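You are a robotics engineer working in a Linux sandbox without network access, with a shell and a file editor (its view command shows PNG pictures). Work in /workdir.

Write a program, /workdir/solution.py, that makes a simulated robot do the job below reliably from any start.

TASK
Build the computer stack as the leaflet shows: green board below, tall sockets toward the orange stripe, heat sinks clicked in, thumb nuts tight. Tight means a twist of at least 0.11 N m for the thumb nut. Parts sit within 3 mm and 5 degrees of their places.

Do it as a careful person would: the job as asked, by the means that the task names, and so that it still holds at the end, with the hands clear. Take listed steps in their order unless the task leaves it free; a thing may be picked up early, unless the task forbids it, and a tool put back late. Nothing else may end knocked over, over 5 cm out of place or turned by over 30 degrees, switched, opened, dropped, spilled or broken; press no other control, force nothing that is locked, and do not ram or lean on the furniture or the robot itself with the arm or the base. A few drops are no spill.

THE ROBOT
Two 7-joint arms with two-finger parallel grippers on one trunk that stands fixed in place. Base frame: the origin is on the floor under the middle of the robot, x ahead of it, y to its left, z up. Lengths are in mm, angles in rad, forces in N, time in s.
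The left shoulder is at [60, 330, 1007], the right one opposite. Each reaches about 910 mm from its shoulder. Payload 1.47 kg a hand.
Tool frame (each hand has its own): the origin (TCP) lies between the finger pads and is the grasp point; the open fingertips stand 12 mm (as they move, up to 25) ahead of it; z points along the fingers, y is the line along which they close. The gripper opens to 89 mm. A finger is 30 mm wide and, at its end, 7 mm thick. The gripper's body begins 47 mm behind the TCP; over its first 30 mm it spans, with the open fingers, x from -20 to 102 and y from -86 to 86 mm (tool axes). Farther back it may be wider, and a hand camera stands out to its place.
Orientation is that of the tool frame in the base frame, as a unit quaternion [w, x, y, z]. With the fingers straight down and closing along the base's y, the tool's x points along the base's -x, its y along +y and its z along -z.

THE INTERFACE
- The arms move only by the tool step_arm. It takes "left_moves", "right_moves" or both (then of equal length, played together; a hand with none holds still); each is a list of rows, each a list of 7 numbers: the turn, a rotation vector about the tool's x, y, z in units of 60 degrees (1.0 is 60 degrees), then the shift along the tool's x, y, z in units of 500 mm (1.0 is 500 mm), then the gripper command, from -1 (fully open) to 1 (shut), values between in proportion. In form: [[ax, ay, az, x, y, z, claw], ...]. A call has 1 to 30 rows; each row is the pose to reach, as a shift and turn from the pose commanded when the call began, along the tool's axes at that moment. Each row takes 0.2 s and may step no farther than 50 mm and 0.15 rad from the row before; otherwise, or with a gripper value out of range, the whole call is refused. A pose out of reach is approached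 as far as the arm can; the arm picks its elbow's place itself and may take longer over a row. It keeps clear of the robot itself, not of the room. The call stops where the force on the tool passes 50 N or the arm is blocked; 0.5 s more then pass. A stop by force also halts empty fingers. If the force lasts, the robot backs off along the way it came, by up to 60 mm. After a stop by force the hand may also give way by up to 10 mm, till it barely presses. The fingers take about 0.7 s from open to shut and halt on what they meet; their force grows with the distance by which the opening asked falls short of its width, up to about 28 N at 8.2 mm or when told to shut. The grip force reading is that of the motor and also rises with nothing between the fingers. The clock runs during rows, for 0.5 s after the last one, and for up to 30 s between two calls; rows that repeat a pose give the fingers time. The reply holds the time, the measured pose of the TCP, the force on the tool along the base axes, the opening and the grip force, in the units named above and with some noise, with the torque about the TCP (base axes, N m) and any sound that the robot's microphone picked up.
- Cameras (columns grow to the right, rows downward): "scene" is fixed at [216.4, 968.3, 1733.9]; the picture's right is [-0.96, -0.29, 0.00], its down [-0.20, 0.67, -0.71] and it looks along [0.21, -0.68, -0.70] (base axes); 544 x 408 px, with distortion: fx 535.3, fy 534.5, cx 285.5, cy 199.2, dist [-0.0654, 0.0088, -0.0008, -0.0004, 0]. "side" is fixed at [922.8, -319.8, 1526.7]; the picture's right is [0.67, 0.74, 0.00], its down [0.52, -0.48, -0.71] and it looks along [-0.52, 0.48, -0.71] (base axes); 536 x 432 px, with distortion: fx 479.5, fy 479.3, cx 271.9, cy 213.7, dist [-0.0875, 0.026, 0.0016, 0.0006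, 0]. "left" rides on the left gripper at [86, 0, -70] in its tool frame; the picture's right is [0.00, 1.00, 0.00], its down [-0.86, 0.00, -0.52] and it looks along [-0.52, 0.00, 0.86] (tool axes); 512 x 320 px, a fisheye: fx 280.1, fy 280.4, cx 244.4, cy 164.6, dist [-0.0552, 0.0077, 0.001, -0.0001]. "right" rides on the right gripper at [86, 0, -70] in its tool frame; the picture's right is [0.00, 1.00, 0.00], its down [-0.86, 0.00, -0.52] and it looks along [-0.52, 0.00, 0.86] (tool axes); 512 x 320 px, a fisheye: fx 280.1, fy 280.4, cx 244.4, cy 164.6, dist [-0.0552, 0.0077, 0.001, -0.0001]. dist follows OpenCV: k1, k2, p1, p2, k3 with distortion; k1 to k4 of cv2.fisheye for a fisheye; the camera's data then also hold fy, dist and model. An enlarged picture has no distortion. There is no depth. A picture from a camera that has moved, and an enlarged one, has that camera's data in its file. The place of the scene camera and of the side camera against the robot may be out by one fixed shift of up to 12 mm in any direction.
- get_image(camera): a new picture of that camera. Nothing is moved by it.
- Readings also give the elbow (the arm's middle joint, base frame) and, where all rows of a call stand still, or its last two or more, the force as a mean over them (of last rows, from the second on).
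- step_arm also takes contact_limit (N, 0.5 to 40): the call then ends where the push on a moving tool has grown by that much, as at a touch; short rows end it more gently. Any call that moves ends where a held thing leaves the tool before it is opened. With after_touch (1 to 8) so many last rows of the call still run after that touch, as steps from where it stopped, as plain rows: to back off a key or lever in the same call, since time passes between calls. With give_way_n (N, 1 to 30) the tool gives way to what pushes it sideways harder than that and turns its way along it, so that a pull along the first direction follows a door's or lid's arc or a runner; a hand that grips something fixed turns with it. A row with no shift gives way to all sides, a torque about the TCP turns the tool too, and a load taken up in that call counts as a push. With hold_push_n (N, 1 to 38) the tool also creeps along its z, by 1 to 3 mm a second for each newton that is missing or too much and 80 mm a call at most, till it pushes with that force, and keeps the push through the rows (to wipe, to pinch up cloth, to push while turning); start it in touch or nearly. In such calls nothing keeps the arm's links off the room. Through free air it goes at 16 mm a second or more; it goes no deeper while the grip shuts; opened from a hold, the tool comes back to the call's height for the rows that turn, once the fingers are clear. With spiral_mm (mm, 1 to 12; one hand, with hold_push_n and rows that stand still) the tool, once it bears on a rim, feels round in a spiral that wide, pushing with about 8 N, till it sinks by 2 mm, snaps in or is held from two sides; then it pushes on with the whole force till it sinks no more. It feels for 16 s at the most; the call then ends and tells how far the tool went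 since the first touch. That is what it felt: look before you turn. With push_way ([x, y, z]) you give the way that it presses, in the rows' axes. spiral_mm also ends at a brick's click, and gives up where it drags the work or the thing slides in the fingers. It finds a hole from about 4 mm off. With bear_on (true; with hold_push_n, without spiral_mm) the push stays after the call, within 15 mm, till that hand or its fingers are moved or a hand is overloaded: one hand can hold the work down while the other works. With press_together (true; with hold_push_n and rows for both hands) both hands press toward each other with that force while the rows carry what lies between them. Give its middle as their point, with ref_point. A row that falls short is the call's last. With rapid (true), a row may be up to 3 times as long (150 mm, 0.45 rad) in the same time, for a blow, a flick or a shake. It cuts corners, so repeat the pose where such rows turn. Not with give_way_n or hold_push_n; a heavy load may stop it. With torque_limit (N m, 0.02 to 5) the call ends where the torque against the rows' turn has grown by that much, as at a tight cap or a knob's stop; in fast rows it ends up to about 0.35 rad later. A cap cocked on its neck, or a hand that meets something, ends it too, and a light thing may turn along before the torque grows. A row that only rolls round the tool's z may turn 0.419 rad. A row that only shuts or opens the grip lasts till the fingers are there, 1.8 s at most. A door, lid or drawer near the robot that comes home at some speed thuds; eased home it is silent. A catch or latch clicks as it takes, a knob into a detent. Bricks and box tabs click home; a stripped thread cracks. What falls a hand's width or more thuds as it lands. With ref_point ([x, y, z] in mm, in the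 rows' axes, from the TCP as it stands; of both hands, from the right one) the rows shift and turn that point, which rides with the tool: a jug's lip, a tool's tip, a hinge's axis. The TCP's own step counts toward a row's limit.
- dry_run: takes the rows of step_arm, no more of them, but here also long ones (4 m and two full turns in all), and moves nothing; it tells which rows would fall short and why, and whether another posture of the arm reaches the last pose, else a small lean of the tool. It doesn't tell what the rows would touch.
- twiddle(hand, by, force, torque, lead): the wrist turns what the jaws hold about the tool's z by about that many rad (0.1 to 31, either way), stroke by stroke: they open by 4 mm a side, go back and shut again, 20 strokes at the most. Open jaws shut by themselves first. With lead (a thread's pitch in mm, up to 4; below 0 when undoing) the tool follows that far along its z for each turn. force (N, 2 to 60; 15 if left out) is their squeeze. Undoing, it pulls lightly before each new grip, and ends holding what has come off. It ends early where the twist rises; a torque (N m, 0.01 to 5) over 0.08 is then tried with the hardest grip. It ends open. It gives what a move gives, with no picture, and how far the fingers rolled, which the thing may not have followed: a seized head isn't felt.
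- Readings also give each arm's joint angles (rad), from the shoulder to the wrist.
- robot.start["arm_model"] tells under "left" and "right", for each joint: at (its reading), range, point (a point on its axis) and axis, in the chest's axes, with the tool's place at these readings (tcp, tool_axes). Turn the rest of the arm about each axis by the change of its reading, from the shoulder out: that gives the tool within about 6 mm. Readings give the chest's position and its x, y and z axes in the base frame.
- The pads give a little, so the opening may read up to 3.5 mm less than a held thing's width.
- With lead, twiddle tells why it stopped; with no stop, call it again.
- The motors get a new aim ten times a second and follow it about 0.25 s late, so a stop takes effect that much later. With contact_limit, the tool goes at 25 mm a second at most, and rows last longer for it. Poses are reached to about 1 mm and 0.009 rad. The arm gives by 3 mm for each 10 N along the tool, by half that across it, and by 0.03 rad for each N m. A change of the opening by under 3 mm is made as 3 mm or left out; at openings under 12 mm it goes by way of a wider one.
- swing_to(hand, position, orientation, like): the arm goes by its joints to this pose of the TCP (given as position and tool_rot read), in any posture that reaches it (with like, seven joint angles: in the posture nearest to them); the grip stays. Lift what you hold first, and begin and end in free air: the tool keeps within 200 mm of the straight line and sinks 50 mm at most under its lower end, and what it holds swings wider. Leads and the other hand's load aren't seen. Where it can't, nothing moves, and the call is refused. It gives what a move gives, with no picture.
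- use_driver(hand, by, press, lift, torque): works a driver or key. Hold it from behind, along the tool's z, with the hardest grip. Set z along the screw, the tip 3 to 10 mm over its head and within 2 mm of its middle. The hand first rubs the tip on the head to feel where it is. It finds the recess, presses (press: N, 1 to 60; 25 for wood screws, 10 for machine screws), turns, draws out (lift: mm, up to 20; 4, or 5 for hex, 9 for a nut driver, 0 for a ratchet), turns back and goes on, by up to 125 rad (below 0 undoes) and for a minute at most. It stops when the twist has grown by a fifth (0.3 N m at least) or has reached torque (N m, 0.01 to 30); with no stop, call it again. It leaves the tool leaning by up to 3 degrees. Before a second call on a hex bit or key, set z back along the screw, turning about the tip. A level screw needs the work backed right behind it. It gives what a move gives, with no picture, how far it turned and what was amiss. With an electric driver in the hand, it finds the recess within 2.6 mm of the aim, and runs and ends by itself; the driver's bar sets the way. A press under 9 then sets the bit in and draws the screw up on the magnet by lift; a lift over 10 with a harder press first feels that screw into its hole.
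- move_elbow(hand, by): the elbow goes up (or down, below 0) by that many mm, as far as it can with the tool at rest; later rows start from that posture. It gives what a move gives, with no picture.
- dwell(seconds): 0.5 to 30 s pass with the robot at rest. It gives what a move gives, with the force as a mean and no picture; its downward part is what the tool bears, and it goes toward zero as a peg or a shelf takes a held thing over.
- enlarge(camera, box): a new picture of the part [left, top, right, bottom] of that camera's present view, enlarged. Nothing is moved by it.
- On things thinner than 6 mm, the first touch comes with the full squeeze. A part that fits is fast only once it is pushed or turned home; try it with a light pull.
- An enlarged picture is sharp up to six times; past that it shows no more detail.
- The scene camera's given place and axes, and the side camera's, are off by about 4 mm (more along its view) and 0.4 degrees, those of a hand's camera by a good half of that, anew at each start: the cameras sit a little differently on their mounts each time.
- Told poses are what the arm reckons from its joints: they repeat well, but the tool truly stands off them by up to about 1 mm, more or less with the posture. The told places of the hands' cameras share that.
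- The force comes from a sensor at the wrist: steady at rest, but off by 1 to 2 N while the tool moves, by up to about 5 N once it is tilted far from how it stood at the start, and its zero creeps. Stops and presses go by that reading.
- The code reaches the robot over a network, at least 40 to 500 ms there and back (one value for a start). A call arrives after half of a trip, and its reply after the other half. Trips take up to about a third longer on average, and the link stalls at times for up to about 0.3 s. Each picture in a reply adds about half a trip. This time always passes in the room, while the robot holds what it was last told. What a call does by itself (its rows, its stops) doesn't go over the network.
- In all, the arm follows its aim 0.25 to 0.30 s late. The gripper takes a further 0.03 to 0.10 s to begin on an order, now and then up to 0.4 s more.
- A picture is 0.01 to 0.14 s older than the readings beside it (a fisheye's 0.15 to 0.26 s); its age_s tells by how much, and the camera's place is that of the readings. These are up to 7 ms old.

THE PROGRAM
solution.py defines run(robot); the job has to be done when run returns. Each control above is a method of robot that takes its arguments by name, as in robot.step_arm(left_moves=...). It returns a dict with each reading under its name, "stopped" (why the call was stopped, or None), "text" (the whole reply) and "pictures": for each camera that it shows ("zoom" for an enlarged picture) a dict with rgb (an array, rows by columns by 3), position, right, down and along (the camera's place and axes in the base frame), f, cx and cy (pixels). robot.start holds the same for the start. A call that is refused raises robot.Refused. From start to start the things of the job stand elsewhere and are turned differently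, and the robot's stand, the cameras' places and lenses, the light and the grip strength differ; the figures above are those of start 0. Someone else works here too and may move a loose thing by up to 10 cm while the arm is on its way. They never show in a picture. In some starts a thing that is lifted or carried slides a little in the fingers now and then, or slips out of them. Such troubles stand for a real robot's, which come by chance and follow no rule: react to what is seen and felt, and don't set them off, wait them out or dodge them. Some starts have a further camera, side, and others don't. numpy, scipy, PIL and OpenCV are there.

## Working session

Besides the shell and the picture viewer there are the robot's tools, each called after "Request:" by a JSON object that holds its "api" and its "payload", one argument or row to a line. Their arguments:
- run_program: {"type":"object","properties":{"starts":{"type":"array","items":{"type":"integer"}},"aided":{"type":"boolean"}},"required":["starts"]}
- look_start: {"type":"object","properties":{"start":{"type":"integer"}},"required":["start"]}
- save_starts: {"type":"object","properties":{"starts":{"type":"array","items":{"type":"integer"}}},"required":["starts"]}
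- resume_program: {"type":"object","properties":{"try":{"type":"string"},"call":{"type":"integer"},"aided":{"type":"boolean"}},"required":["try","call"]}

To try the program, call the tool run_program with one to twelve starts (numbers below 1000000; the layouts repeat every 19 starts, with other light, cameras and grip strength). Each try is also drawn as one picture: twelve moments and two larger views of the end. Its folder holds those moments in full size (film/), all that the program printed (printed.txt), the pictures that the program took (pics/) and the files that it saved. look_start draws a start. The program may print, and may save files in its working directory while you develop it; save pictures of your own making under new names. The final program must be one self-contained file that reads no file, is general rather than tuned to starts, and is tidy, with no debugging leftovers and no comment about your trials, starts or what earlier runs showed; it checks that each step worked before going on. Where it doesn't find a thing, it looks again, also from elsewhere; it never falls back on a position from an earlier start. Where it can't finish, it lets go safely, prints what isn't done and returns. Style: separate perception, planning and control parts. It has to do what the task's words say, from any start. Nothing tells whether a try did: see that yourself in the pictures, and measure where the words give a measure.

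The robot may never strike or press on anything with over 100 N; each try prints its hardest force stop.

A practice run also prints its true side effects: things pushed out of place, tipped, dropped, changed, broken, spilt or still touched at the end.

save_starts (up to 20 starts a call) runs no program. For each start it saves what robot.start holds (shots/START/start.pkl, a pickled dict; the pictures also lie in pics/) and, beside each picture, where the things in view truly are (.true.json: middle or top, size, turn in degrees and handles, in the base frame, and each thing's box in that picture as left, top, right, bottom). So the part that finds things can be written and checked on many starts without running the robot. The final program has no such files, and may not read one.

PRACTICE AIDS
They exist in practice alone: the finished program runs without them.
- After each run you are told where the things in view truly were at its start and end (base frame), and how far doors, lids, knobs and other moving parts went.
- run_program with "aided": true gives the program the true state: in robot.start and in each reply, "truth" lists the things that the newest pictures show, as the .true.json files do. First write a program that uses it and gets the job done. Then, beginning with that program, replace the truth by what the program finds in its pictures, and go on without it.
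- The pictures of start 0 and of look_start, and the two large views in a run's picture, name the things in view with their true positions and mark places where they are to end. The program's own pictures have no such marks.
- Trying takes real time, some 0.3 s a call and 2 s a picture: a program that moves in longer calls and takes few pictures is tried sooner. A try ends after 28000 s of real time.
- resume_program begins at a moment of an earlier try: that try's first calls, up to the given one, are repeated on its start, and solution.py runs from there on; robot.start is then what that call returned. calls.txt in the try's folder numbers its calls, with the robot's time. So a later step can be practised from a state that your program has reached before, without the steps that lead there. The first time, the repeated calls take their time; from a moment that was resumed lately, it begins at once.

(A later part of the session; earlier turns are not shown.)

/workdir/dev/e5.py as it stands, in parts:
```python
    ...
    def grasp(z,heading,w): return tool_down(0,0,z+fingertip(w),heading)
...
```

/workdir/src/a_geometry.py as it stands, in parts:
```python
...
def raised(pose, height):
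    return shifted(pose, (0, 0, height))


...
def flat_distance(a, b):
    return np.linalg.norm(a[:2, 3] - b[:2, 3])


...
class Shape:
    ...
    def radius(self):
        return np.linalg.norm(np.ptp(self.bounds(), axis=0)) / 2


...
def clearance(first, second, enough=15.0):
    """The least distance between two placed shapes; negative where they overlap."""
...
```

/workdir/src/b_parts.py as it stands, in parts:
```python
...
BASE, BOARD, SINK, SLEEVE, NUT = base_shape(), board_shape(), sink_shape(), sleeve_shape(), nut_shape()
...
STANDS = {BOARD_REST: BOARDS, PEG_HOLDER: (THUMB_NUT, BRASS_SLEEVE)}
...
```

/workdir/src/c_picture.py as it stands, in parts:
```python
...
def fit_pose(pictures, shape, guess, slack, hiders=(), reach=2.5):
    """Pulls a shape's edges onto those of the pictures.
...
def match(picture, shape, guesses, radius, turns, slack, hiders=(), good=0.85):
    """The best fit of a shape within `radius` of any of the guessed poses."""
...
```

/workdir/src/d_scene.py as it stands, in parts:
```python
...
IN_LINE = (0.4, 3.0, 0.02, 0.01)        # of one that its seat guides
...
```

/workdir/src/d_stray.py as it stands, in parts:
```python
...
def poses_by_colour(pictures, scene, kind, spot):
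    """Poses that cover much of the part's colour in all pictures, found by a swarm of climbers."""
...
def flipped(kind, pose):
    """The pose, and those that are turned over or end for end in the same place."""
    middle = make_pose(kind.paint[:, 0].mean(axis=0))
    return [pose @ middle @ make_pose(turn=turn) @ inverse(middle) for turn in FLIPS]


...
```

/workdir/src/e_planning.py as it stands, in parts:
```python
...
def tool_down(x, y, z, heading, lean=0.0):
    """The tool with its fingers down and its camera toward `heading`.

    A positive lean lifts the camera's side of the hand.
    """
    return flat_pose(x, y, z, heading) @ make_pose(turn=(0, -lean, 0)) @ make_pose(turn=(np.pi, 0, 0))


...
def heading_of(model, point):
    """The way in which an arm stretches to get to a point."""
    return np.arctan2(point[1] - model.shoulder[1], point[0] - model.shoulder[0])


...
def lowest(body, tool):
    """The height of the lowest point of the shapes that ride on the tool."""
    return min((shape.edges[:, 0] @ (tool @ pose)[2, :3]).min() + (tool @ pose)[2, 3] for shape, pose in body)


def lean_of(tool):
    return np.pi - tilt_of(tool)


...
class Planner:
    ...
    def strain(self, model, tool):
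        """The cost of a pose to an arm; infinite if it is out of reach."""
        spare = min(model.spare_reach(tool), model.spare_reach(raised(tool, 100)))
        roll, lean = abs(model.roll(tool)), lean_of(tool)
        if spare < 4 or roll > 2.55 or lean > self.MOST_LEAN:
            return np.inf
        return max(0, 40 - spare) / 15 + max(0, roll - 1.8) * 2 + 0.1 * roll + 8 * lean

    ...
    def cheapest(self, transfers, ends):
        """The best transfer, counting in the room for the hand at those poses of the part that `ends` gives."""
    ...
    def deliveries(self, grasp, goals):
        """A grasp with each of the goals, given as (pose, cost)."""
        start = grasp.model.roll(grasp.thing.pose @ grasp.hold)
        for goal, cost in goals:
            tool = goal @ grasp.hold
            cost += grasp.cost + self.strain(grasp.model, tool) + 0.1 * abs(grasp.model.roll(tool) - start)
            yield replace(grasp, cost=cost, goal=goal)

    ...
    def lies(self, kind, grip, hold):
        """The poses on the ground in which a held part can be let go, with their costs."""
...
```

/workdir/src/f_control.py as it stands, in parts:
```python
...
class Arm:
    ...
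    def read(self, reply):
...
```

```bash
cd /workdir; cat -n src/e_planning.py
```

```text
     1	# ======================================================================================
     2	# Planning
     3	# ======================================================================================
     4	
     5	HOVER = 45.0
     6	PINCH_LEANS = (0, 0.35, -0.35, -0.55, 0.7, 0.9, 1.05)
     7	PINCH_DEPTHS, PINCH_OFFSETS = (9, 3, -2), (0, 3, -3, 6, -6, 9, -9, 12, -12)
     8	
     9	
    10	def tool_down(x, y, z, heading, lean=0.0):
    11	    """The tool with its fingers down and its camera toward `heading`.
    12	
    13	    A positive lean lifts the camera's side of the hand.
    14	    """
    15	    return flat_pose(x, y, z, heading) @ make_pose(turn=(0, -lean, 0)) @ make_pose(turn=(np.pi, 0, 0))
    16	
    17	
    18	class ArmModel:
    19	    """What an arm can reach and how far its wrist can turn."""
    20	
    21	    FOLDED = 120.0
    22	
    23	    def __init__(self, start, side):
    24	        model = start["arm_model"][side]
    25	        axes = np.array(start["chest axes"], float)
    26	        points = np.array(model["point"]) @ axes + start["chest position"]
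    27	        tcp = np.array(model["tcp"]) @ axes + start["chest position"]
    28	        forward = np.array(model["tool_axes"][2]) @ axes
    29	        self.shoulder = points[1]
    30	        self.length = np.linalg.norm(np.diff(points[[1, 3, 5]], axis=0), axis=1).sum()
    31	        self.hand_length = (tcp - points[5]) @ forward
    32	        self.hand_offset = np.linalg.norm(np.cross(tcp - points[5], forward))
    33	        self.roll_sign = np.sign(np.array(model["axis"][6]) @ axes @ forward)
    34	        self.roll_limit = model["range"][6][1]
    35	
    36	    def spare_reach(self, tool):
    37	        """How much farther the arm could stretch, fold up or come toward the trunk at this pose."""
    38	        wrist = tool[:3, 3] - self.hand_length * tool[:3, 2] - self.shoulder
    39	        along = wrist @ tool[:3, 2]
    40	        stretch = np.hypot(along, np.linalg.norm(wrist - along * tool[:3, 2]) - self.hand_offset)
    41	        return min(self.length - stretch, stretch - self.FOLDED, wrist[0] - 90, tool[0, 3] - 190)
    42	
    43	    def roll(self, tool):
    44	        """The last joint's angle at this pose, with the elbow straight above the arm's line."""
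    45	        wrist = tool[:3, 3] - self.hand_length * tool[:3, 2] - self.shoulder
    46	        forearm = unit(wrist * (1, 1, 0)) * 0.9 - (0, 0, 0.3)
    47	        local = forearm @ tool[:3, :3]
    48	        return -self.roll_sign * np.arctan2(local[1], local[0])
    49	
    50	    def path(self, tool, joints, target, stride):
    51	        """Poses along the straight line; the roll goes round the way that is not barred."""
    52	        step = inverse(tool) @ target
    53	        lean = swing(Shape.UP, step[:3, 2])
    54	        twist = yaw_of(make_pose(turn=-lean) @ step)
    55	        if abs(twist) > 0.3:
    56	            end = self.roll(target) + wrap(joints[6] - self.roll(tool)) * 0.5
    57	            wanted = self.roll_sign * (end - joints[6])
    58	            twist += 2 * np.pi * np.round((wanted - twist) / (2 * np.pi))
    59	        count = int(max(np.linalg.norm(step[:3, 3]) / stride,
    60	                        np.hypot(np.linalg.norm(lean), twist) / 0.14)) + 1
    61	        return [tool @ make_pose(step[:3, 3] * share, lean * share)
    62	                @ make_pose(turn=(0, 0, twist * share))
    63	                for share in np.arange(1, count + 1) / count]
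    64	
    65	
    66	def heading_of(model, point):
    67	    """The way in which an arm stretches to get to a point."""
    68	    return np.arctan2(point[1] - model.shoulder[1], point[0] - model.shoulder[0])
    69	
    70	
    71	def grasp_pose(grip, heading, lean):
    72	    """The tool in the frame of a resting part, with the fingers' lowest corner at the grip's height."""
    73	    tool = tool_down(*grip.tip, heading, lean) @ make_pose((0, 0, -fingertip(grip.width)))
    74	    return raised(tool, FINGER_WIDTH / 2 * abs(np.sin(lean)))
    75	
    76	
    77	def upright_holds(kind, leans):
    78	    return [(grip, grasp_pose(grip, heading, lean), 0.0)
    79	            for grip in kind.grips for lean in leans for heading in grip.headings]
    80	
    81	
    82	def bite(kind, width, hold):
    83	    """The area of a part under the pad that has less of it; a round one needs the pads past its widest."""
    84	    give, rim = (1.2, 0.5) if kind.period else (0.1, 2.5)
    85	    pads = np.meshgrid(np.arange(rim - 15, 15.5 - rim), (give - width / 2, width / 2 - give),
    86	                       fingertip(width) - np.arange(rim, 14))
    87	    gaps = kind.shape.distance(apply(hold, np.stack(pads, axis=-1).reshape(-1, 3)))
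    88	    return np.exp(-np.maximum(gaps, 0) / 0.3).reshape(2, -1).sum(axis=1).min()
    89	
    90	
    91	def pinch_holds(thing, pinch):
    92	    """The ways to take a part at a pinch, from above or aslant; one of the depths just clears its ground."""
    93	    kind, down = thing.kind, -thing.pose[2, :3]
    94	    hand, ground = hand_shape(pinch.width + pinch.play), lowest([thing.solid], np.eye(4))
    95	    axes = apply(flat_pose(0, 0, 0, 0 if kind.period else np.arctan2(down[1], down[0])), pinch.axes)
    96	    slopes = np.abs(axes @ down)
    97	    axes = axes[slopes < min(slopes.min() + 0.3, 0.85)]
    98	    for across, lean, aside in itertools.product((*axes, *-axes), PINCH_LEANS, PINCH_OFFSETS):
    99	        along = unit(down - across * (across @ down))
   100	        square = make_pose(pinch.point)
   101	        square[:3, :3] = np.stack([np.cross(across, along), across, along], axis=1)
   102	        touch = square @ make_pose(turn=(0, lean, 0)) @ make_pose((aside, 0, -fingertip(pinch.width)))
   103	        deepest = (lowest([(hand, touch)], thing.pose) - ground - 1.6) / (touch[:3, 2] @ down)
   104	        for depth in (*PINCH_DEPTHS, deepest)[:None if -8 < deepest < 9 else -1]:
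   105	            hold = backed(touch, -depth)
   106	            area = bite(kind, pinch.width, hold)
   107	            if area > 2 and clearance((hand, hold), (kind.shape, np.eye(4))) > 1:
   108	                yield pinch, hold, 120 / area
   109	
   110	
   111	def laid(shape, hold, tilt):
   112	    """A held part at this tilt on the ground, tipped the way that keeps the hand most upright."""
   113	    up = np.cos(tilt) * Shape.UP + np.sin(tilt) * unit(-hold[:3, 2] * (1, 1, 0))
   114	    pose = make_pose(turn=swing(up, Shape.UP) if tilt < 3 else (np.pi, 0, 0)) @ make_pose(-shape.middle())
   115	    return raised(pose, -lowest([(shape, np.eye(4))], pose))
   116	
   117	
   118	def lowest(body, tool):
   119	    """The height of the lowest point of the shapes that ride on the tool."""
   120	    return min((shape.edges[:, 0] @ (tool @ pose)[2, :3]).min() + (tool @ pose)[2, 3] for shape, pose in body)
   121	
   122	
   123	def lean_of(tool):
   124	    return np.pi - tilt_of(tool)
   125	
   126	
   127	@dataclass
   128	class Transfer:
   129	    """A way to take a part and bring it to a goal; `hold` is the tool in the part's frame."""
   130	    cost: float
   131	    model: ArmModel
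   132	    thing: Thing
   133	    grip: Grip
   134	    hold: np.ndarray
   135	    goal: np.ndarray = None
   136	
   137	
   138	class Planner:
   139	    LEANS = (0.0, 0.2, 0.35, 0.5, -0.2, -0.35)
   140	    MOST_LEAN = 1.1
   141	    TRAVEL_HEIGHT = 105.0
   142	    AS_HELD = 90.0      # the cost of setting a part down no nearer to upright
   143	
   144	    def __init__(self, scene):
   145	        self.scene = scene
   146	        self.tried = []     # poses of the tool that have been used for the step in hand
   147	
   148	    def strain(self, model, tool):
   149	        """The cost of a pose to an arm; infinite if it is out of reach."""
   150	        spare = min(model.spare_reach(tool), model.spare_reach(raised(tool, 100)))
   151	        roll, lean = abs(model.roll(tool)), lean_of(tool)
   152	        if spare < 4 or roll > 2.55 or lean > self.MOST_LEAN:
   153	            return np.inf
   154	        return max(0, 40 - spare) / 15 + max(0, roll - 1.8) * 2 + 0.1 * roll + 8 * lean
   155	
   156	    def crowding(self, tool, grip, but=()):
   157	        """The cost of what stands round the hand, open and shut; infinite if it is in the way."""
   158	        cost, solids = 0.0, self.scene.solids(but)
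   159	        for opening, back in ((grip.width + grip.play, 0), (grip.width, 0), (grip.width + grip.play, HOVER)):
   160	            hand, pose = hand_shape(opening), backed(tool, back)
   161	            room = lowest([(hand, np.eye(4))], pose) - self.scene.bench
   162	            for solid in solids:
   163	                room = min(room, clearance((hand, pose), solid))
   164	                if room < 0.8:
   165	                    return np.inf
   166	            cost = max(cost, (8 - room) / 4)
   167	        return cost
   168	
   169	    def doubt(self, tool):
   170	        """The cost of a pose that was tried before, or that brings the wrist low over unknown things."""
   171	        wrist = apply(tool, hand_shape(0).edges[::9, 0])
   172	        wrist = wrist[(wrist[:, 2] < self.scene.bench + 55) & ((wrist - tool[:3, 3]) @ tool[:3, 2] < -45)]
   173	        repeats = sum(np.less(gap(tool, other), (12, 0.25)).all() for other in self.tried)
   174	        return 3.0 * repeats + (0.3 * (self.scene.room(wrist) < 3).sum() if len(wrist) else 0)
   175	
   176	    def cheapest(self, transfers, ends):
   177	        """The best transfer, counting in the room for the hand at those poses of the part that `ends` gives."""
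   178	        best, known = None, {}
   179	        for transfer in sorted(transfers, key=lambda t: t.cost):
   180	            if transfer.cost >= (best.cost if best else np.inf):
   181	                break
   182	            for pose in ends(transfer):
   183	                tool = pose @ transfer.hold
   184	                key = (transfer.thing, transfer.grip, tuple(tool.round(2).flat))
   185	                if key not in known:
   186	                    known[key] = self.crowding(tool, transfer.grip, [transfer.thing]) + self.doubt(tool)
   187	                transfer.cost += known[key]
   188	            if transfer.cost < (best.cost if best else np.inf):
   189	                best = transfer
   190	        return best
   191	
   192	    def grasps(self, thing, holds, models):
   193	        """The grasps in reach, of holds given as (grip, hold, cost); the second arm costs a change of hands."""
   194	        for (grip, hold, cost), (change, model) in itertools.product(holds, enumerate(models)):
   195	            cost += self.strain(model, thing.pose @ hold) + grip.cost + 1.5 * change
   196	            if cost < np.inf:
   197	                yield Transfer(cost, model, thing, grip, hold)
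   198	
   199	    def deliveries(self, grasp, goals):
   200	        """A grasp with each of the goals, given as (pose, cost)."""
   201	        start = grasp.model.roll(grasp.thing.pose @ grasp.hold)
   202	        for goal, cost in goals:
   203	            tool = goal @ grasp.hold
   204	            cost += grasp.cost + self.strain(grasp.model, tool) + 0.1 * abs(grasp.model.roll(tool) - start)
   205	            yield replace(grasp, cost=cost, goal=goal)
   206	
   207	    def seats(self, step):
   208	        return [(self.scene.seat(step) @ flat_pose(0, 0, 0, turn), 0.0) for turn in step.kind.like_turns()]
   209	
   210	    def fitting(self, step, models):
   211	        """The best way to bring an upright part straight to the step's seat, if there is one."""
   212	        seats, best = self.seats(step), None
   213	        for leans in (self.LEANS[:1], self.LEANS):
   214	            holds = upright_holds(step.kind, leans)
   215	            best = self.cheapest((option for thing in self.scene.of_kind(step.kind) if not thing.astray
   216	                                  for grasp in self.grasps(thing, holds, models)
   217	                                  for option in self.deliveries(grasp, seats)),
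   218	                                 lambda option: (option.goal, option.thing.pose))
   219	            if best and best.cost < 4:
   220	                break
   221	        return best
   222	
   223	    def lies(self, kind, grip, hold):
   224	        """The poses on the ground in which a held part can be let go, with their costs."""
   225	        hand = [(hand_shape(grip.width + play), np.eye(4)) for play in (0, grip.play)]
   226	        for tilt in kind.tilts:
   227	            pose = laid(kind.shape, hold, tilt)
   228	            fall = max(0, 1 - lowest(hand, pose @ hold))
   229	            if lean_of(pose @ hold) < self.MOST_LEAN and fall < 4:
   230	                yield raised(pose, fall), 40 * abs(np.sin(tilt)) + 8 * fall
   231	
   232	    def relay(self, things, models):
   233	        """The best grasp of a part that has to be set down somewhere better first, if there is one."""
   234	        options = []
   235	        for thing in things:
   236	            kind = thing.kind
   237	            holds = [hold for pinch in kind.pinches for hold in pinch_holds(thing, pinch)]
   238	            holds += upright_holds(kind, self.LEANS) if tilt_of(thing.pose) < 0.1 else []
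   239	            for grasp in self.grasps(thing, holds, models):
   240	                costs = [cost + 8 * lean_of(pose @ grasp.hold) for pose, cost in self.lies(kind, grasp.grip, grasp.hold)]
   241	                options.append(replace(grasp, cost=grasp.cost + min(costs, default=self.AS_HELD)))
   242	        return self.cheapest(options, lambda option: (option.thing.pose,))
   243	
   244	    def next_transfer(self, step, models):
   245	        """What to do next for a step; a transfer without a goal only moves a part to a better place.
   246	
   247	        A part that has fallen onto the stack is cleared off first. Other strays wait till they are
   248	        needed, and where there is no room to take one, its nearest neighbour makes way.
   249	        """
   250	        scene = self.scene
   251	        things = scene.of_kind(step.kind)
   252	        on_stack = [thing for thing in things if thing.astray and flat_distance(thing.pose, scene.base) < BASE.radius()]
   253	        neighbours = sorted((other for thing in things for other in scene.things
   254	                             if other.kind not in (*STANDS, step.kind) and clearance(thing.solid, other.solid, 50) < 40),
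   255	                            key=lambda other: min(flat_distance(other.pose, thing.pose) for thing in things))
   256	        return (self.relay(on_stack, models) or self.fitting(step, models) or self.relay(things, models)
   257	                or self.relay(neighbours[:1], models))
   258	
   259	    def places(self, transfer):
   260	        """Goals on bare parts of the bench near the stack for a part that is in the hand."""
   261	        scene, kind = self.scene, transfer.thing.kind
   262	        spots = scene.spots_between()
   263	        room = scene.room(spots) - kind.shape.radius()
   264	        costs = np.maximum(50 - room, 0) / 6 + np.linalg.norm(spots - scene.base[:3, 3], axis=1) / 100
   265	        costs += [self.strain(transfer.model, tool_down(*spot, heading_of(transfer.model, spot))) for spot in spots]
   266	        level = tool_down(0, 0, 0, 0) @ inverse(transfer.hold)
   267	        body = [(hand_shape(transfer.grip.width), transfer.hold), (kind.shape, np.eye(4))]
   268	        lies = [*self.lies(kind, transfer.grip, transfer.hold), (raised(level, 2 - lowest(body, level)), self.AS_HELD)]
   269	        return [(flat_pose(*spots[index], yaw) @ pose, costs[index] + cost)
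   270	                for index in np.argsort(costs)[:12]
   271	                for yaw in headings(12) for pose, cost in lies]
   272	
   273	    def redirect(self, transfer, goals):
   274	        """The best of the goals for a part that is in the hand already."""
   275	        return self.cheapest(self.deliveries(replace(transfer, cost=0.0), goals), lambda option: (option.goal,))
   276	
   277	    def route(self, model, tool, joints, target, body):
   278	        """Up and across to over a target, with a detour away from the leaflet where that is in the way."""
   279	        scene = self.scene
   280	        start, end = (raised(pose, max(0, scene.bench + self.TRAVEL_HEIGHT - lowest(body, pose)))
   281	                      for pose in (tool, target))
   282	        if scene.leaflet is None:
   283	            return [start, end]
   284	        away, ways = unit(scene.leaflet[:3, 2] * (1, 1, 0)), []
   285	        for first, second in ((0, 0), (0, 70), (70, 0), (70, 70), (140, 140)):
   286	            corners = [start, shifted(start, first * away), shifted(end, second * away), end]
   287	            poses = model.path(corners[1], joints, corners[2], 30.0)
   288	            room = min(clearance((shape, pose @ where), (LEAFLET, scene.leaflet))
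   289	                       for pose in poses for shape, where in body)
   290	            ways.append((room, corners))
   291	            if room >= 15:
   292	                break
   293	        return max(ways, key=lambda way: way[0])[1]
   294	
   295	    def plate_touch(self, model):
   296	        """The pose in which the fingertips stand on the middle of the base plate."""
   297	        return min((self.scene.base @ grasp_pose(PLATE_TOUCH, heading, 0.0)
   298	                    for heading in PLATE_TOUCH.headings), key=lambda tool: self.strain(model, tool))
   299	
   300	    def overlook(self, model, step):
   301	        """A pose over a step's seat from which the camera has the seat in view."""
   302	        seat = self.scene.seat(step)[:3, 3]
   303	        views = [tool_down(*seat[:2], self.scene.bench + height, heading_of(model, seat) + heading)
   304	                 for height in (150, 190) for heading in (0, 0.8, -0.8, 1.6, -1.6)]
   305	        return min(views, key=lambda tool: self.strain(model, tool) + self.crowding(tool, OPEN_HAND))
   306	
   307	    def views_round(self, model, point, angles):
   308	        """Poses from which the camera sees a point of the bench from unlike sides, as far as they are in reach."""
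   309	        outward, views = heading_of(model, point), []
   310	        for heading, ahead, aside, height, lean in angles:
   311	            for nearer, lift in itertools.product((0, 50, 100), (0, 40, 80)):
   312	                frame = flat_pose(*point[:2], self.scene.bench, outward) @ flat_pose(-nearer, 0, 0, heading)
   313	                tool = tool_down(*apply(frame, (ahead, aside, height + lift)), outward + heading, lean)
   314	                if self.strain(model, tool) + self.crowding(tool, OPEN_HAND) < np.inf:
   315	                    views.append(tool)
   316	                    break
   317	        return views
   318	
   319	
   320	# Heading, shift ahead and aside, height and lean of the hand
   321	CALIBRATION_VIEWS = ((2.2, 0, 0, 125, 0), (1.1, 0, 60, 130, 0.35), (0, 0, 0, 125, 0),
   322	                     (-0.5, 40, 0, 230, 0), (-1.1, 20, -60, 150, -0.25), (-2.2, 0, 0, 125, 0))
   323	STRAY_VIEWS = ((2.2, 25, 0, 150, 0), (0.75, 25, 0, 150, 0), (-0.75, 25, 0, 150, 0), (-2.2, 25, 0, 150, 0))
   324	
   325	
   326	def vantages(side, height, round_):
   327	    """Poses from which a hand's camera overlooks the room in front of the robot; each round begins at another."""
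   328	    sign, first = 1 if side == "left" else -1, round_ % 3
   329	    main = [(480, 200, 1.57), (480, -120, -1.57), (600, 30, 0.0)]
   330	    more = [(660, 200, 0.9), (400, 50, 0.7), (560, -60, -0.8), (500, 380, 1.2)]
   331	    return [tool_down(x, sign * y, height, sign * heading) for x, y, heading in main[first:] + main[:first] + more]
   332	
   333	
   334	def mid_air(model, tool, height):
   335	    """A pose high over the near part of the bench, in line with the arm."""
   336	    heading = heading_of(model, tool[:3, 3])
   337	    return tool_down(*model.shoulder[:2] + ring(400.0, 1, heading)[0], height, heading)
   338	
   339	
   340	def parking(side, height):
   341	    sign = 1 if side == "left" else -1
   342	    return tool_down(330, sign * 450, height, sign * np.pi / 2)
   343	
   344	
```

```bash
cd /workdir; sed -n 222,236p src/d_scene.py; sed -n 118,128p src/d_stray.py
```

```text
def measure_on_seat(picture, scene, step):
    """The pose of a part that is in line with its seat; None if there is no such part."""
    seat = scene.seat(step)
    others = [(BASE, scene.base), *seated(scene.fitted, scene.base)]
    best, shape = Fit(seat, 0.0), step.kind.shape
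    heights = np.arange(0, step.mouth - step.seat[2] + 1, 2.5)
    fits = itertools.chain((fit_pose([picture], shape, raised(seat, h), IN_LINE, others, 2.0) for h in heights),
                           (match(picture, shape, [raised(seat, h)], 2.5, (0.0,), IN_LINE, others) for h in heights[:3]))
    for fit in fits:
        if fit.score > best.score + 0.05 and flat_distance(fit.pose, seat) < 2.0:
            best = fit
        if best.score > 0.8:
            break
        return Fit(pose, 0.0 if twin else fit.score)

    if kind is HEAT_SINK:
        poses = (pose for picture in pictures[:2] for pose in poses_of_sink(picture, scene, spot))
    else:
        poses = (twin for pose in poses_by_colour(pictures, scene, kind, spot) for twin in flipped(kind, pose))
    best = Fit(None, 0.25)
    for pose in poses:
        best = max(best, polished(pose), key=lambda fit: fit.score)
        if best.score > 0.8:
            break
```

```bash
cd /workdir; python3 - <<'E'
import re
def sub(path, pairs):
    s=open(path).read()
    for a,b in pairs:
        assert s.count(a)==1,(path,a,s.count(a))
        s=s.replace(a,b)
    open(path,'w').write(s)
sub('src/e_planning.py',[
('        self.roll_limit = model["range"][6][1]\n',''),
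('"""The best transfer, counting in the room for the hand at those poses of the part that `ends` gives."""','"""The best transfer, counting in the hand\'s room at those poses of the part that `ends` gives."""'),
('"""The grasps in reach, of holds given as (grip, hold, cost); the second arm costs a change of hands."""','"""The grasps in reach, of holds given as (grip, hold, cost); a change of hands costs more."""'),
('''                costs = [cost + 8 * lean_of(pose @ grasp.hold) for pose, cost in self.lies(kind, grasp.grip, grasp.hold)]
''','''                costs = [cost + 8 * lean_of(pose @ grasp.hold)
                         for pose, cost in self.lies(kind, grasp.grip, grasp.hold)]
'''),
('''        on_stack = [thing for thing in things if thing.astray and flat_distance(thing.pose, scene.base) < BASE.radius()]
        neighbours = sorted((other for thing in things for other in scene.things
                             if other.kind not in (*STANDS, step.kind) and clearance(thing.solid, other.solid, 50) < 40),
''','''        on_stack = [thing for thing in things
                    if thing.astray and flat_distance(thing.pose, scene.base) < BASE.radius()]
        neighbours = sorted((other for thing in things for other in scene.things
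                             if other.kind not in (*STANDS, step.kind)
                             and clearance(thing.solid, other.solid, 50) < 40),
'''),
('''        costs += [self.strain(transfer.model, tool_down(*spot, heading_of(transfer.model, spot))) for spot in spots]
''','''        costs += [self.strain(transfer.model, tool_down(*spot, heading_of(transfer.model, spot)))
                  for spot in spots]
'''),
('''        lies = [*self.lies(kind, transfer.grip, transfer.hold), (raised(level, 2 - lowest(body, level)), self.AS_HELD)]
''','''        lies = [*self.lies(kind, transfer.grip, transfer.hold),
                (raised(level, 2 - lowest(body, level)), self.AS_HELD)]
'''),
('''        return self.cheapest(self.deliveries(replace(transfer, cost=0.0), goals), lambda option: (option.goal,))
''','''        options = self.deliveries(replace(transfer, cost=0.0), goals)
        return self.cheapest(options, lambda option: (option.goal,))
'''),
('"""Poses from which the camera sees a point of the bench from unlike sides, as far as they are in reach."""','"""Poses in reach from which the camera sees a point of the bench from unlike sides."""'),
('"""Poses from which a hand\'s camera overlooks the room in front of the robot; each round begins at another."""','"""Poses from which a hand\'s camera overlooks the bench; each round begins at another."""'),
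('''    return [tool_down(x, sign * y, height, sign * heading) for x, y, heading in main[first:] + main[:first] + more]
''','''    return [tool_down(x, sign * y, height, sign * heading)
            for x, y, heading in main[first:] + main[:first] + more]
'''),
])
sub('src/d_scene.py',[
('''    fits = itertools.chain((fit_pose([picture], shape, raised(seat, h), IN_LINE, others, 2.0) for h in heights),
                           (match(picture, shape, [raised(seat, h)], 2.5, (0.0,), IN_LINE, others) for h in heights[:3]))
''','''    fits = itertools.chain(
        (fit_pose([picture], shape, raised(seat, h), IN_LINE, others, 2.0) for h in heights),
        (match(picture, shape, [raised(seat, h)], 2.5, (0.0,), IN_LINE, others) for h in heights[:3]))
''')])
sub('src/d_stray.py',[
('''        poses = (twin for pose in poses_by_colour(pictures, scene, kind, spot) for twin in flipped(kind, pose))
''','''        poses = (twin for pose in poses_by_colour(pictures, scene, kind, spot)
                 for twin in flipped(kind, pose))
''')])
E
python3 dev/lint.py; cat -n src/g_job.py
```

```text
unused def run
undefined set()
2321 lines
     1	# ======================================================================================
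     2	# Control: getting about and looking round
     3	# ======================================================================================
     4	
     5	BENCH_GUESSES = (740.0, 715.0, 765.0, 690.0, 790.0)
     6	VANTAGE_HEIGHT = 320.0
     7	
     8	
     9	class Crew:
    10	    """Both arms, of which one is at work over the bench while the other is parked."""
    11	
    12	    def __init__(self, robot):
    13	        self.heard = set()
    14	        self.arm, self.idle = Arm(robot, "right", self.heard), Arm(robot, "left", self.heard)
    15	        self.scene = Scene(BENCH_GUESSES[0], leaflet_steps())
    16	        self.planner = Planner(self.scene)
    17	        self.rounds = itertools.count()
    18	
    19	    def models(self):
    20	        return [self.arm.model, self.idle.model]
    21	
    22	    def travel(self, target):
    23	        """Goes over all that stands on the bench, and comes down with care."""
    24	        arm = self.arm
    25	        if arm.wound_up():
    26	            arm.unwind(mid_air(arm.model, arm.tool, self.scene.bench + VANTAGE_HEIGHT + 50))
    27	        if gap(arm.tool, target)[1] > 0.1 or flat_distance(arm.tool, target) > 3:
    28	            for pose in self.planner.route(arm.model, arm.tool, arm.joints, target, arm.body()):
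    29	                arm.go(pose)
    30	            arm.lift_elbow()
    31	        if target[2, 3] < arm.tool[2, 3] - 5:
    32	            arm.go(target, stride=10, contact_limit=8)
    33	        arm.go(target)
    34	
    35	    def park(self):
    36	        self.travel(parking(self.arm.side, self.scene.bench + VANTAGE_HEIGHT))
    37	
    38	    def change_hands(self):
    39	        self.park()
    40	        self.arm, self.idle = self.idle, self.arm
    41	
    42	    def use(self, model):
    43	        if model is not self.arm.model:
    44	            self.change_hands()
    45	
    46	    def use_arm_for(self, point):
    47	        """Keeps the arm that is at work, unless it hardly reaches a point and the other does better."""
    48	        self.use(max(self.models(), key=lambda model: min(model.spare_reach(tool_down(*point, 0)), 20)))
    49	
    50	    def overviews(self):
    51	        """Goes from one vantage to the next for as long as the caller wants more."""
    52	        scene, unknown, views = self.scene, self.scene.leaflet is None, []
    53	        for vantage in vantages(self.arm.side, scene.bench + VANTAGE_HEIGHT, next(self.rounds)):
    54	            self.travel(vantage)
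    55	            views.append(Overview(self.arm.look(), scene.bench))
    56	            scene.overviews = views
    57	            if len(views) == 3 or (unknown and len(views) < 3):
    58	                sheet = find_leaflet(views)
    59	                scene.leaflet = sheet.pose if sheet.score > 0.01 else None
    60	            yield views[-1]
    61	
    62	    def close_up(self, spot, reach):
    63	        return self.arm.look_at(spot + np.pad(ring(reach, 8), ((0, 0), (0, 1))))
    64	
    65	    def find_stack(self, view, heights):
    66	        scene = self.scene
    67	        known = [] if scene.leaflet is None else [(LEAFLET, scene.leaflet)]
    68	        marks = [step.kind for step in scene.builds()[-1] if step.kind in BOARDS and scene.base is not None]
    69	        for spot in (spot for kind in (BASE_PLATE, *marks)[::-1] for spot in view.spots(kind, 3, known)):
    70	            pose = recognise_stack(self.close_up(spot, BASE_PLATE.span), scene, spot, heights)
    71	            if pose is not None:
    72	                return pose
    73	        return None
    74	
    75	    def find_all(self, view, kind, hints):
    76	        """Looks closer at the likely spots of a view till no thing of a kind is lacking."""
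    77	        scene = self.scene
    78	        if scene.lacks(kind) <= 0:
    79	            return
    80	        if kind in STANDS:
    81	            known = scene.solids(but=scene.things)
    82	            spots = [*hints, *(spot for mark in STANDS[kind] for spot in view.spots(mark, 1, known))]
    83	        else:
    84	            stands = [thing for thing in scene.things if thing.kind in STANDS and kind.hue is not None]
    85	            spots = view.spots(kind, scene.lacks(kind) + 2, scene.solids(but=stands))
    86	        for spot in spots:
    87	            thing = recognise(self.close_up(spot, kind.span), scene, kind, spot)
    88	            if thing and all(flat_distance(thing.pose, t.pose) > 10 for t in scene.of_kind(kind)):
    89	                scene.things.append(thing)
    90	            if scene.lacks(kind) <= 0:
    91	                return
    92	
    93	    def first_look(self):
    94	        """Finds the leaflet and the base, and with the base the height of the bench."""
    95	        scene = self.scene
    96	        scene.base = None
    97	        for view in self.overviews():
    98	            if scene.base is None:
    99	                scene.base = self.find_stack(view, BENCH_GUESSES)
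   100	            if scene.base is not None and len(scene.overviews) >= 3:
   101	                scene.bench = scene.base[2, 3]
   102	                return
   103	        raise Trouble("the base is nowhere to be seen")
   104	
   105	    def refind_stack(self):
   106	        for view in self.overviews():
   107	            pose = self.find_stack(view, [self.scene.bench])
   108	            if pose is not None:
   109	                centre = view.picture.drop(pose[:3, 3], self.scene.bench)
   110	                self.scene.base = flat_pose(*centre, yaw_of(pose))
   111	                return
   112	        raise Trouble("the stack is nowhere to be seen")
   113	
   114	    def survey(self):
   115	        """Finds the stands, and the upright parts that are still to be fitted."""
   116	        scene, kinds = self.scene, (*BOARDS, *STANDS, THUMB_NUT, BRASS_SLEEVE, HEAT_SINK)
   117	        hints = {kind: [thing.pose[:3, 3] for thing in scene.of_kind(kind)] for kind in kinds}
   118	        scene.things = []
   119	        for view in self.overviews():
   120	            for kind in kinds:
   121	                self.find_all(view, kind, hints[kind])
   122	            missing = {kind for kind in kinds if scene.lacks(kind) > 0}
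   123	            if missing <= set(STANDS) and len(scene.overviews) >= 3:
   124	                return
   125	
   126	    def find_stray(self, kind, first_spot):
   127	        """Looks from all sides at each likely place for a part that has fallen."""
   128	        scene, searched = self.scene, []
   129	        marked = [view.spots(kind, 4, scene.lookalikes(kind)) for view in scene.overviews]
   130	        for spot in (first_spot, *spots_by_votes(marked)[:6], scene.base[:3, 3]):
   131	            if any(np.linalg.norm((spot - other)[:2]) < STRAY_REACH / 2 for other in searched):
   132	                continue
   133	            searched.append(spot)
   134	            spot, pictures = np.array([*spot[:2], scene.bench + 15]), []
   135	            self.use_arm_for(spot)
   136	            self.calibrate()
   137	            for view in self.planner.views_round(self.arm.model, spot, STRAY_VIEWS):
   138	                self.travel(view)
   139	                pictures.append(self.close_up(spot, STRAY_REACH + kind.span - kind.spread))
   140	            stray = recognise_stray(pictures, scene, kind, spot) if len(pictures) > 1 else None
   141	            if stray:
   142	                scene.things.append(stray)
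   143	                return measure_neighbours(pictures, scene, stray)
   144	
   145	    def sight_base(self, radius=6.0):
   146	        """Measures the base from where the hand is; tells whether it is still about there."""
   147	        scene = self.scene
   148	        picture = self.arm.look_at(apply(scene.base, BASE.corners(radius)))
   149	        pose = measure_base(picture, scene, radius)
   150	        if pose is not None:
   151	            scene.base = pose
   152	        return pose is not None
   153	
   154	    def overlook(self, step):
   155	        """Brings the camera over a step's seat, and finds the stack anew if it has moved."""
   156	        for again in (False, True):
   157	            if again:
   158	                self.refind_stack()
   159	            self.use_arm_for(self.scene.seat(step)[:3, 3])
   160	            self.travel(self.planner.overlook(self.arm.model, step))
   161	            if self.sight_base(12.0):
   162	                return
   163	        raise Trouble("the stack cannot be made out")
   164	
   165	    def feel_bench(self):
   166	        """Touches the base plate, whose height the pictures tell only roughly."""
   167	        arm, scene = self.arm, self.scene
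   168	        arm.open_to(PLATE_TOUCH.width)
   169	        self.travel(raised(self.planner.plate_touch(arm.model), 75))
   170	        fit = glimpse_stack(arm.look_at(apply(scene.base, BASE.corners(12))), scene)
   171	        if fit is None:
   172	            raise Trouble("the base is not where it was")
   173	        scene.base = flat_pose(*fit[:3, 3], yaw_of(fit))
   174	        tool = self.planner.plate_touch(arm.model)
   175	        if arm.lower(raised(tool, 9), 4, stride=10) or not arm.lower(raised(tool, -8), 3, stride=1):
   176	            raise Trouble("the base plate is not where it seems to be")
   177	        scene.base = raised(scene.base, arm.tool[2, 3] - tool[2, 3])
   178	        scene.bench = scene.base[2, 3]
   179	        arm.go(raised(tool, 75))
   180	        arm.open_to(FULL_OPENING)
   181	
   182	    def calibrate(self):
   183	        """Finds how the hand's camera sits on its mount, from views of the stack all round."""
   184	        arm, scene, pictures = self.arm, self.scene, []
   185	        views = self.planner.views_round(arm.model, scene.base[:3, 3], CALIBRATION_VIEWS)
   186	        if arm.calibrated or len(views) < 3:
   187	            return
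   188	        for view in views:
   189	            self.travel(view)
   190	            pictures.append(arm.look_at(apply(scene.base, BASE.corners(10))))
   191	        found = fit_mount(pictures, scene)
   192	        if found is None:
   193	            raise Trouble("the views of the base do not agree")
   194	        scene.base, arm.mount = found[0], arm.mount @ found[1]
   195	        arm.calibrated = True
   196	
   197	    def get_ready(self):
   198	        self.first_look()
   199	        self.use_arm_for(self.scene.base[:3, 3])
   200	        self.feel_bench()
   201	        self.calibrate()
   202	        self.survey()
   203	
   204	
   205	# ======================================================================================
   206	# Control: taking and fitting the parts
   207	# ======================================================================================
   208	
   209	NUDGES = ((0, 0), (0, 0), (1.3, 0), (-1.3, 0), (0, 1.3), (0, -1.3))
   210	THREAD_PITCH, NUT_TORQUE, NUT_PROOF = 0.8, 0.15, 0.135
   211	ATTEMPTS = 7
   212	
   213	
   214	class Builder(Crew):
   215	
   216	    def take(self, transfer):
   217	        """Picks a part up; it is then the arm's load."""
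   218	        self.use(transfer.model)
   219	        self.calibrate()
   220	        arm, scene, thing, grip = self.arm, self.scene, transfer.thing, transfer.grip
   221	        shape = thing.kind.shape
   222	        self.planner.tried.append(thing.pose @ transfer.hold)
   223	        arm.open_to(grip.width + grip.play)
   224	        self.travel(backed(thing.pose @ transfer.hold, HOVER))
   225	        pose = measure(arm.look_at(apply(thing.pose, shape.corners(10))), scene, thing, 10.0)
   226	        if pose is None:
   227	            raise Trouble(f"the {thing.kind.name} is not where it was")
   228	        thing.pose = pose
   229	        tool = pose @ transfer.hold
   230	        arm.go(backed(tool, HOVER))
   231	        if arm.lower(tool, 5, stride=10):
   232	            raise Trouble(f"the fingers met something on the way to the {thing.kind.name}")
   233	        arm.settle(tool, tolerance=0.5)
   234	        arm.shut()
   235	        if abs(arm.opening - grip.width) > (0.4 * grip.width if thing.astray else 2.5):
   236	            raise Trouble(f"the fingers did not close on the {thing.kind.name}")
   237	        picture = arm.look_at(apply(pose, shape.corners(3)))
   238	        slack = LOOSE if thing.astray else ON_LEVEL
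   239	        arm.hold(thing.kind, fit_pose([picture], shape, pose, slack, scene.solids(but=[thing]), 1.5).pose)
   240	        scene.things.remove(thing)
   241	        self.heard.clear()
   242	        arm.go(raised(arm.tool, 16), stride=4)
   243	
   244	    def check_load(self):
   245	        """Measures how the part sits in the fingers now; gives the tool in the part's frame."""
   246	        arm, kind, pose = self.arm, self.arm.load.kind, None
   247	        if arm.opening > EMPTY_OPENING:
   248	            picture = arm.look_at(apply(arm.load_pose, kind.shape.corners(8)), with_load=False)
   249	            pose = measure_held(picture, kind.shape, arm.tool, arm.load_pose, self.scene.solids())
   250	        if pose is None:
   251	            raise Trouble("the part is no longer where it was in the fingers")
   252	        arm.hold(kind, pose)
   253	        return inverse(arm.load.pose)
   254	
   255	    def load_height(self, goal):
   256	        return self.arm.load_pose[2, 3] - goal[2, 3]
   257	
   258	    def carrying(self):
   259	        """The transfer that is under way, as the part sits in the fingers now."""
   260	        arm = self.arm
   261	        grip = Pinch((0, 0, 0), (), round(arm.opening))
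   262	        return Transfer(0.0, arm.model, Thing(arm.load.kind, arm.load_pose), grip, inverse(arm.load.pose))
   263	
   264	    def choose(self, goals):
   265	        """The best of these goals for the part in the hand."""
   266	        transfer = self.planner.redirect(self.carrying(), goals)
   267	        if transfer is None:
   268	            raise Trouble("the part cannot be brought there as it is held")
   269	        self.planner.tried.append(transfer.goal @ transfer.hold)
   270	        return transfer.goal
   271	
   272	    def sight_seat(self, step, goal):
   273	        """The goal as it shows from here; None if the stack is no longer there."""
   274	        scene, before = self.scene, self.scene.base
   275	        if not self.sight_base():
   276	            return None
   277	        turn = yaw_of(inverse(before) @ goal)
   278	        turn = min(step.kind.like_turns(), key=lambda like: abs(wrap(like - turn)))
   279	        seat = scene.seat(step)
   280	        if step.kind is HEAT_SINK:
   281	            board = raised(seat, -DIE_TOP)
   282	            picture = self.arm.look_at(apply(board, BOARD.corners(3)))
   283	            seat = raised(refined(picture, BOARD, board, [(BASE, scene.base)]), DIE_TOP)
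   284	        return seat @ flat_pose(0, 0, 0, turn)
   285	
   286	    def insert(self, step, goal):
   287	        """Brings the held part into its mouth and down as far as it goes lightly."""
   288	        arm, depth = self.arm, step.mouth - step.seat[2]
   289	        points = step.kind.shape.corners()[::2] if step.kind.period else [(0, 0, 0)]
   290	        self.planner.tried.append(goal @ inverse(arm.load.pose))
   291	        for nudge in NUDGES:
   292	            self.travel(raised(goal, depth + 20) @ inverse(arm.load.pose))
   293	            hold = self.check_load()
   294	            goal = self.sight_seat(step, goal)
   295	            if goal is None:
   296	                self.refind_stack()
   297	                goal = self.choose(self.planner.seats(step))
   298	                continue
   299	            aim = shifted(goal @ hold, arm.tool[:3, :2] @ nudge * (1, 1, 0))
   300	            arm.go(raised(aim, depth + 8), stride=10)
   301	            arm.lower(raised(aim, depth + 2.5), 6)
   302	            arm.settle(raised(aim, depth + 2.5), apply(arm.load.pose, points))
   303	            arm.lower(raised(aim, -2), 6)
   304	            if self.load_height(goal) > step.lands + 1:
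   305	                arm.press(7, 4.0, stride=0.4)
   306	                arm.lower(raised(arm.tool, -2 - self.load_height(goal)), 4)
   307	            self.check_load()
   308	            if self.load_height(goal) < step.lands + step.leeway:
   309	                return
   310	            if abs(self.load_height(goal) - depth) < 4:
   311	                arm.shift_load_along_sight(depth - self.load_height(goal))
   312	        raise Trouble(f"the {step.name} does not go in")
   313	
   314	    def put_down(self):
   315	        """Sets the held part on a bare place of the bench."""
   316	        arm = self.arm
   317	        tool = self.choose(self.planner.places(self.carrying())) @ inverse(arm.load.pose)
   318	        self.travel(raised(tool, 40))
   319	        if not arm.lower(raised(tool, 10), 3):
   320	            arm.lower(raised(tool, -5), 2.5, stride=1)
   321	        self.let_go()
   322	
   323	    def let_go(self):
   324	        self.arm.open_to(min(self.arm.opening + 10, FULL_OPENING))
   325	        self.arm.move(backed(self.arm.tool, HOVER), stride=15)
   326	
   327	    def see_on_seat(self, step):
   328	        """The pose of the step's part, if it is in line with its seat."""
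   329	        if not self.sight_base():
   330	            return None
   331	        corners = step.kind.shape.corners(5)
   332	        points = apply(self.scene.seat(step), np.concatenate([corners, corners + (0, 0, 8)]))
   333	        return measure_on_seat(self.arm.look_at(points), self.scene, step)
   334	
   335	    def seen_height(self, step):
   336	        """How far the step's part stands over its seat; infinite if it is not there."""
   337	        pose = self.see_on_seat(step)
   338	        return np.inf if pose is None else pose[2, 3] - self.scene.seat(step)[2, 3]
   339	
   340	    def click(self, step):
   341	        """Presses a heat sink home with the shut fingers."""
   342	        arm, seat = self.arm, self.scene.seat(step)
   343	        top = tool_down(*seat[:2, 3], seat[2, 3] + SINK_HEIGHT + fingertip(0), yaw_of(arm.tool))
   344	        arm.go(raised(top, 20))
   345	        arm.shut()
   346	        for force in (24, 32):
   347	            if "snap" not in self.heard:
   348	                arm.settle(raised(top, 6), tolerance=0.8)
   349	                arm.lower(raised(top, -2), 3, stride=1)
   350	                arm.press(force, 0.6 * force, stride=0.7)
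   351	        arm.move(raised(arm.tool, 30), stride=10)
   352	        arm.open_to(SINK_WIDTH + 10)
   353	        arm.go(raised(top, HOVER))
   354	        if "snap" not in self.heard and self.seen_height(step) > step.lands / 2:
   355	            raise Trouble(f"the {step.name} did not click")
   356	
   357	    def centre_on_nut(self, step):
   358	        """Puts the open fingers round the nut, with the wrist half way; gives the nut's height."""
   359	        arm = self.arm
   360	        outward = heading_of(arm.model, self.scene.seat(step)[:3, 3])
   361	        arm.go(tool_down(*arm.tool[:3, 3], outward))
   362	        nut = self.see_on_seat(step)
   363	        if nut is None:
   364	            raise Trouble("the nut is not on its stud")
   365	        tool = flat_pose(*nut[:3, 3]) @ grasp_pose(THUMB_NUT.grips[0], outward, 0.0)
   366	        if arm.tool[2, 3] > tool[2, 3] + 5:
   367	            arm.go(raised(tool, 12))
   368	            arm.lower(tool, 5)
   369	        arm.settle(tool, tolerance=0.4)
   370	        return nut[2, 3] - self.scene.seat(step)[2, 3]
   371	
   372	    def twist_borne(self):
   373	        """Turns the nut on in small steps, and gives the greatest twist that it stood."""
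   374	        arm, most = self.arm, 0.0
   375	        rest = arm.twist
   376	        arm.shut()
   377	        for _ in range(10):
   378	            arm.play([arm.tool @ make_pose(turn=(0, 0, 0.07))])
   379	            most = max(most, arm.twist - rest)
   380	            if most >= NUT_TORQUE:
   381	                break
   382	        arm.open_to(NUT_WIDTH + 10)
   383	        return most
   384	
   385	    def tighten(self, step):
   386	        """Turns the nut down its stud till it is tight."""
   387	        arm = self.arm
   388	        if arm.load is None:
   389	            arm.open_to(NUT_WIDTH + 10)
   390	            self.centre_on_nut(step)
   391	        arm.load = None
   392	        for _ in range(8):
   393	            stop = arm.twiddle(by=13.5, lead=THREAD_PITCH, torque=NUT_TORQUE)["stopped"]
   394	            if stop and "torque asked" not in stop:
   395	                raise Trouble(stop)
   396	            height = self.centre_on_nut(step)
   397	            if height < (1.5 if stop else 0.9) and self.twist_borne() >= NUT_PROOF:
   398	                return
   399	        raise Trouble("the nut does not get tight")
   400	
   401	    def bring(self, step):
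   402	        """Gets a part into the step's seat; one that lies badly is set down somewhere better first."""
   403	        for _ in range(6):
   404	            transfer = self.planner.next_transfer(step, self.models())
   405	            if transfer is None:
   406	                raise Trouble(f"no {step.kind.name} can be taken")
   407	            self.take(transfer)
   408	            if transfer.goal is not None:
   409	                return self.insert(step, transfer.goal)
   410	            self.put_down()
   411	            self.look_for_parts(step.kind, apply(self.arm.tool, (0, 0, HOVER + 20)))
   412	        raise Trouble(f"the {step.kind.name} does not come to stand upright")
   413	
   414	    def secure(self, step):
   415	        """Makes the part in the seat fast, lets go of it and checks that it is home."""
   416	        if step.kind is THUMB_NUT:
   417	            self.tighten(step)
   418	        if self.arm.load or step.kind is THUMB_NUT:
   419	            self.let_go()
   420	        if step.kind is HEAT_SINK:
   421	            if self.seen_height(step) > step.lands + step.leeway:
   422	                raise Trouble(f"the {step.name} is not in its frame")
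   423	            self.click(step)
   424	        if self.seen_height(step) > step.leeway:
   425	            raise Trouble(f"the {step.name} is not on its seat")
   426	
   427	    def free_hand(self):
   428	        """Gets the hand empty and up."""
   429	        arm = self.arm
   430	        if arm.load and arm.opening > EMPTY_OPENING:
   431	            self.put_down()
   432	        else:
   433	            self.let_go()
   434	        self.travel(raised(arm.tool, 30))
   435	
   436	    def look_for_parts(self, kind, last_spot):
   437	        """Surveys the bench, and searches for a fallen part if one of this kind is lacking."""
   438	        self.arm.open_to(FULL_OPENING)
   439	        self.survey()
   440	        if self.scene.lacks(kind) > 0:
   441	            self.find_stray(kind, last_spot)
   442	
   443	    def take_stock(self, step):
   444	        """Looks at all anew after a mishap; tells whether the step's part is in its seat."""
   445	        scene, last_spot = self.scene, self.arm.tool[:3, 3]
   446	        self.free_hand()
   447	        self.arm.open_to(FULL_OPENING)
   448	        self.overlook(step)
   449	        if self.seen_height(step) < step.lands + step.leeway:
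   450	            return True
   451	        self.look_for_parts(step.kind, last_spot)
   452	        for thing in scene.of_kind(step.kind):
   453	            if in_seat(scene, step, thing.pose):
   454	                scene.things.remove(thing)
   455	                self.overlook(step)
   456	                return True
   457	        return False
   458	
   459	    def do_step(self, step, again):
   460	        if not (again and self.take_stock(step)):
   461	            self.bring(step)
   462	        self.secure(step)
   463	
   464	
   465	# ======================================================================================
   466	# The job
   467	# ======================================================================================
   468	
   469	def persist(robot, name, action, attempts=ATTEMPTS):
   470	    """Runs an action till it works, telling it whether it has failed before; tells whether it did."""
   471	    for attempt in range(attempts):
   472	        try:
   473	            action(attempt > 0)
   474	            return True
   475	        except (Trouble, robot.Refused, ValueError, IndexError) as trouble:
   476	            print(f"{name}: {trouble}")
   477	    return False
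   478	
   479	
   480	def build(robot, builder):
   481	    scene = builder.scene
   482	    builder.change_hands()
   483	    if not persist(robot, "getting ready", lambda again: builder.get_ready()):
   484	        return
   485	    while scene.to_do:
   486	        step, builder.planner.tried = scene.to_do[0], []
   487	        if not persist(robot, step.name, functools.partial(builder.do_step, step)):
   488	            persist(robot, "letting go", lambda again: builder.free_hand(), 3)
   489	            return
   490	        scene.fitted.append(scene.to_do.pop(0))
   491	
   492	
   493	def run(robot):
   494	    builder = Builder(robot)
   495	    build(robot, builder)
   496	    persist(robot, "parking", lambda again: builder.park(), 2)
   497	    if builder.scene.to_do:
   498	        print("Not done:", ", ".join(step.name for step in builder.scene.to_do))
```

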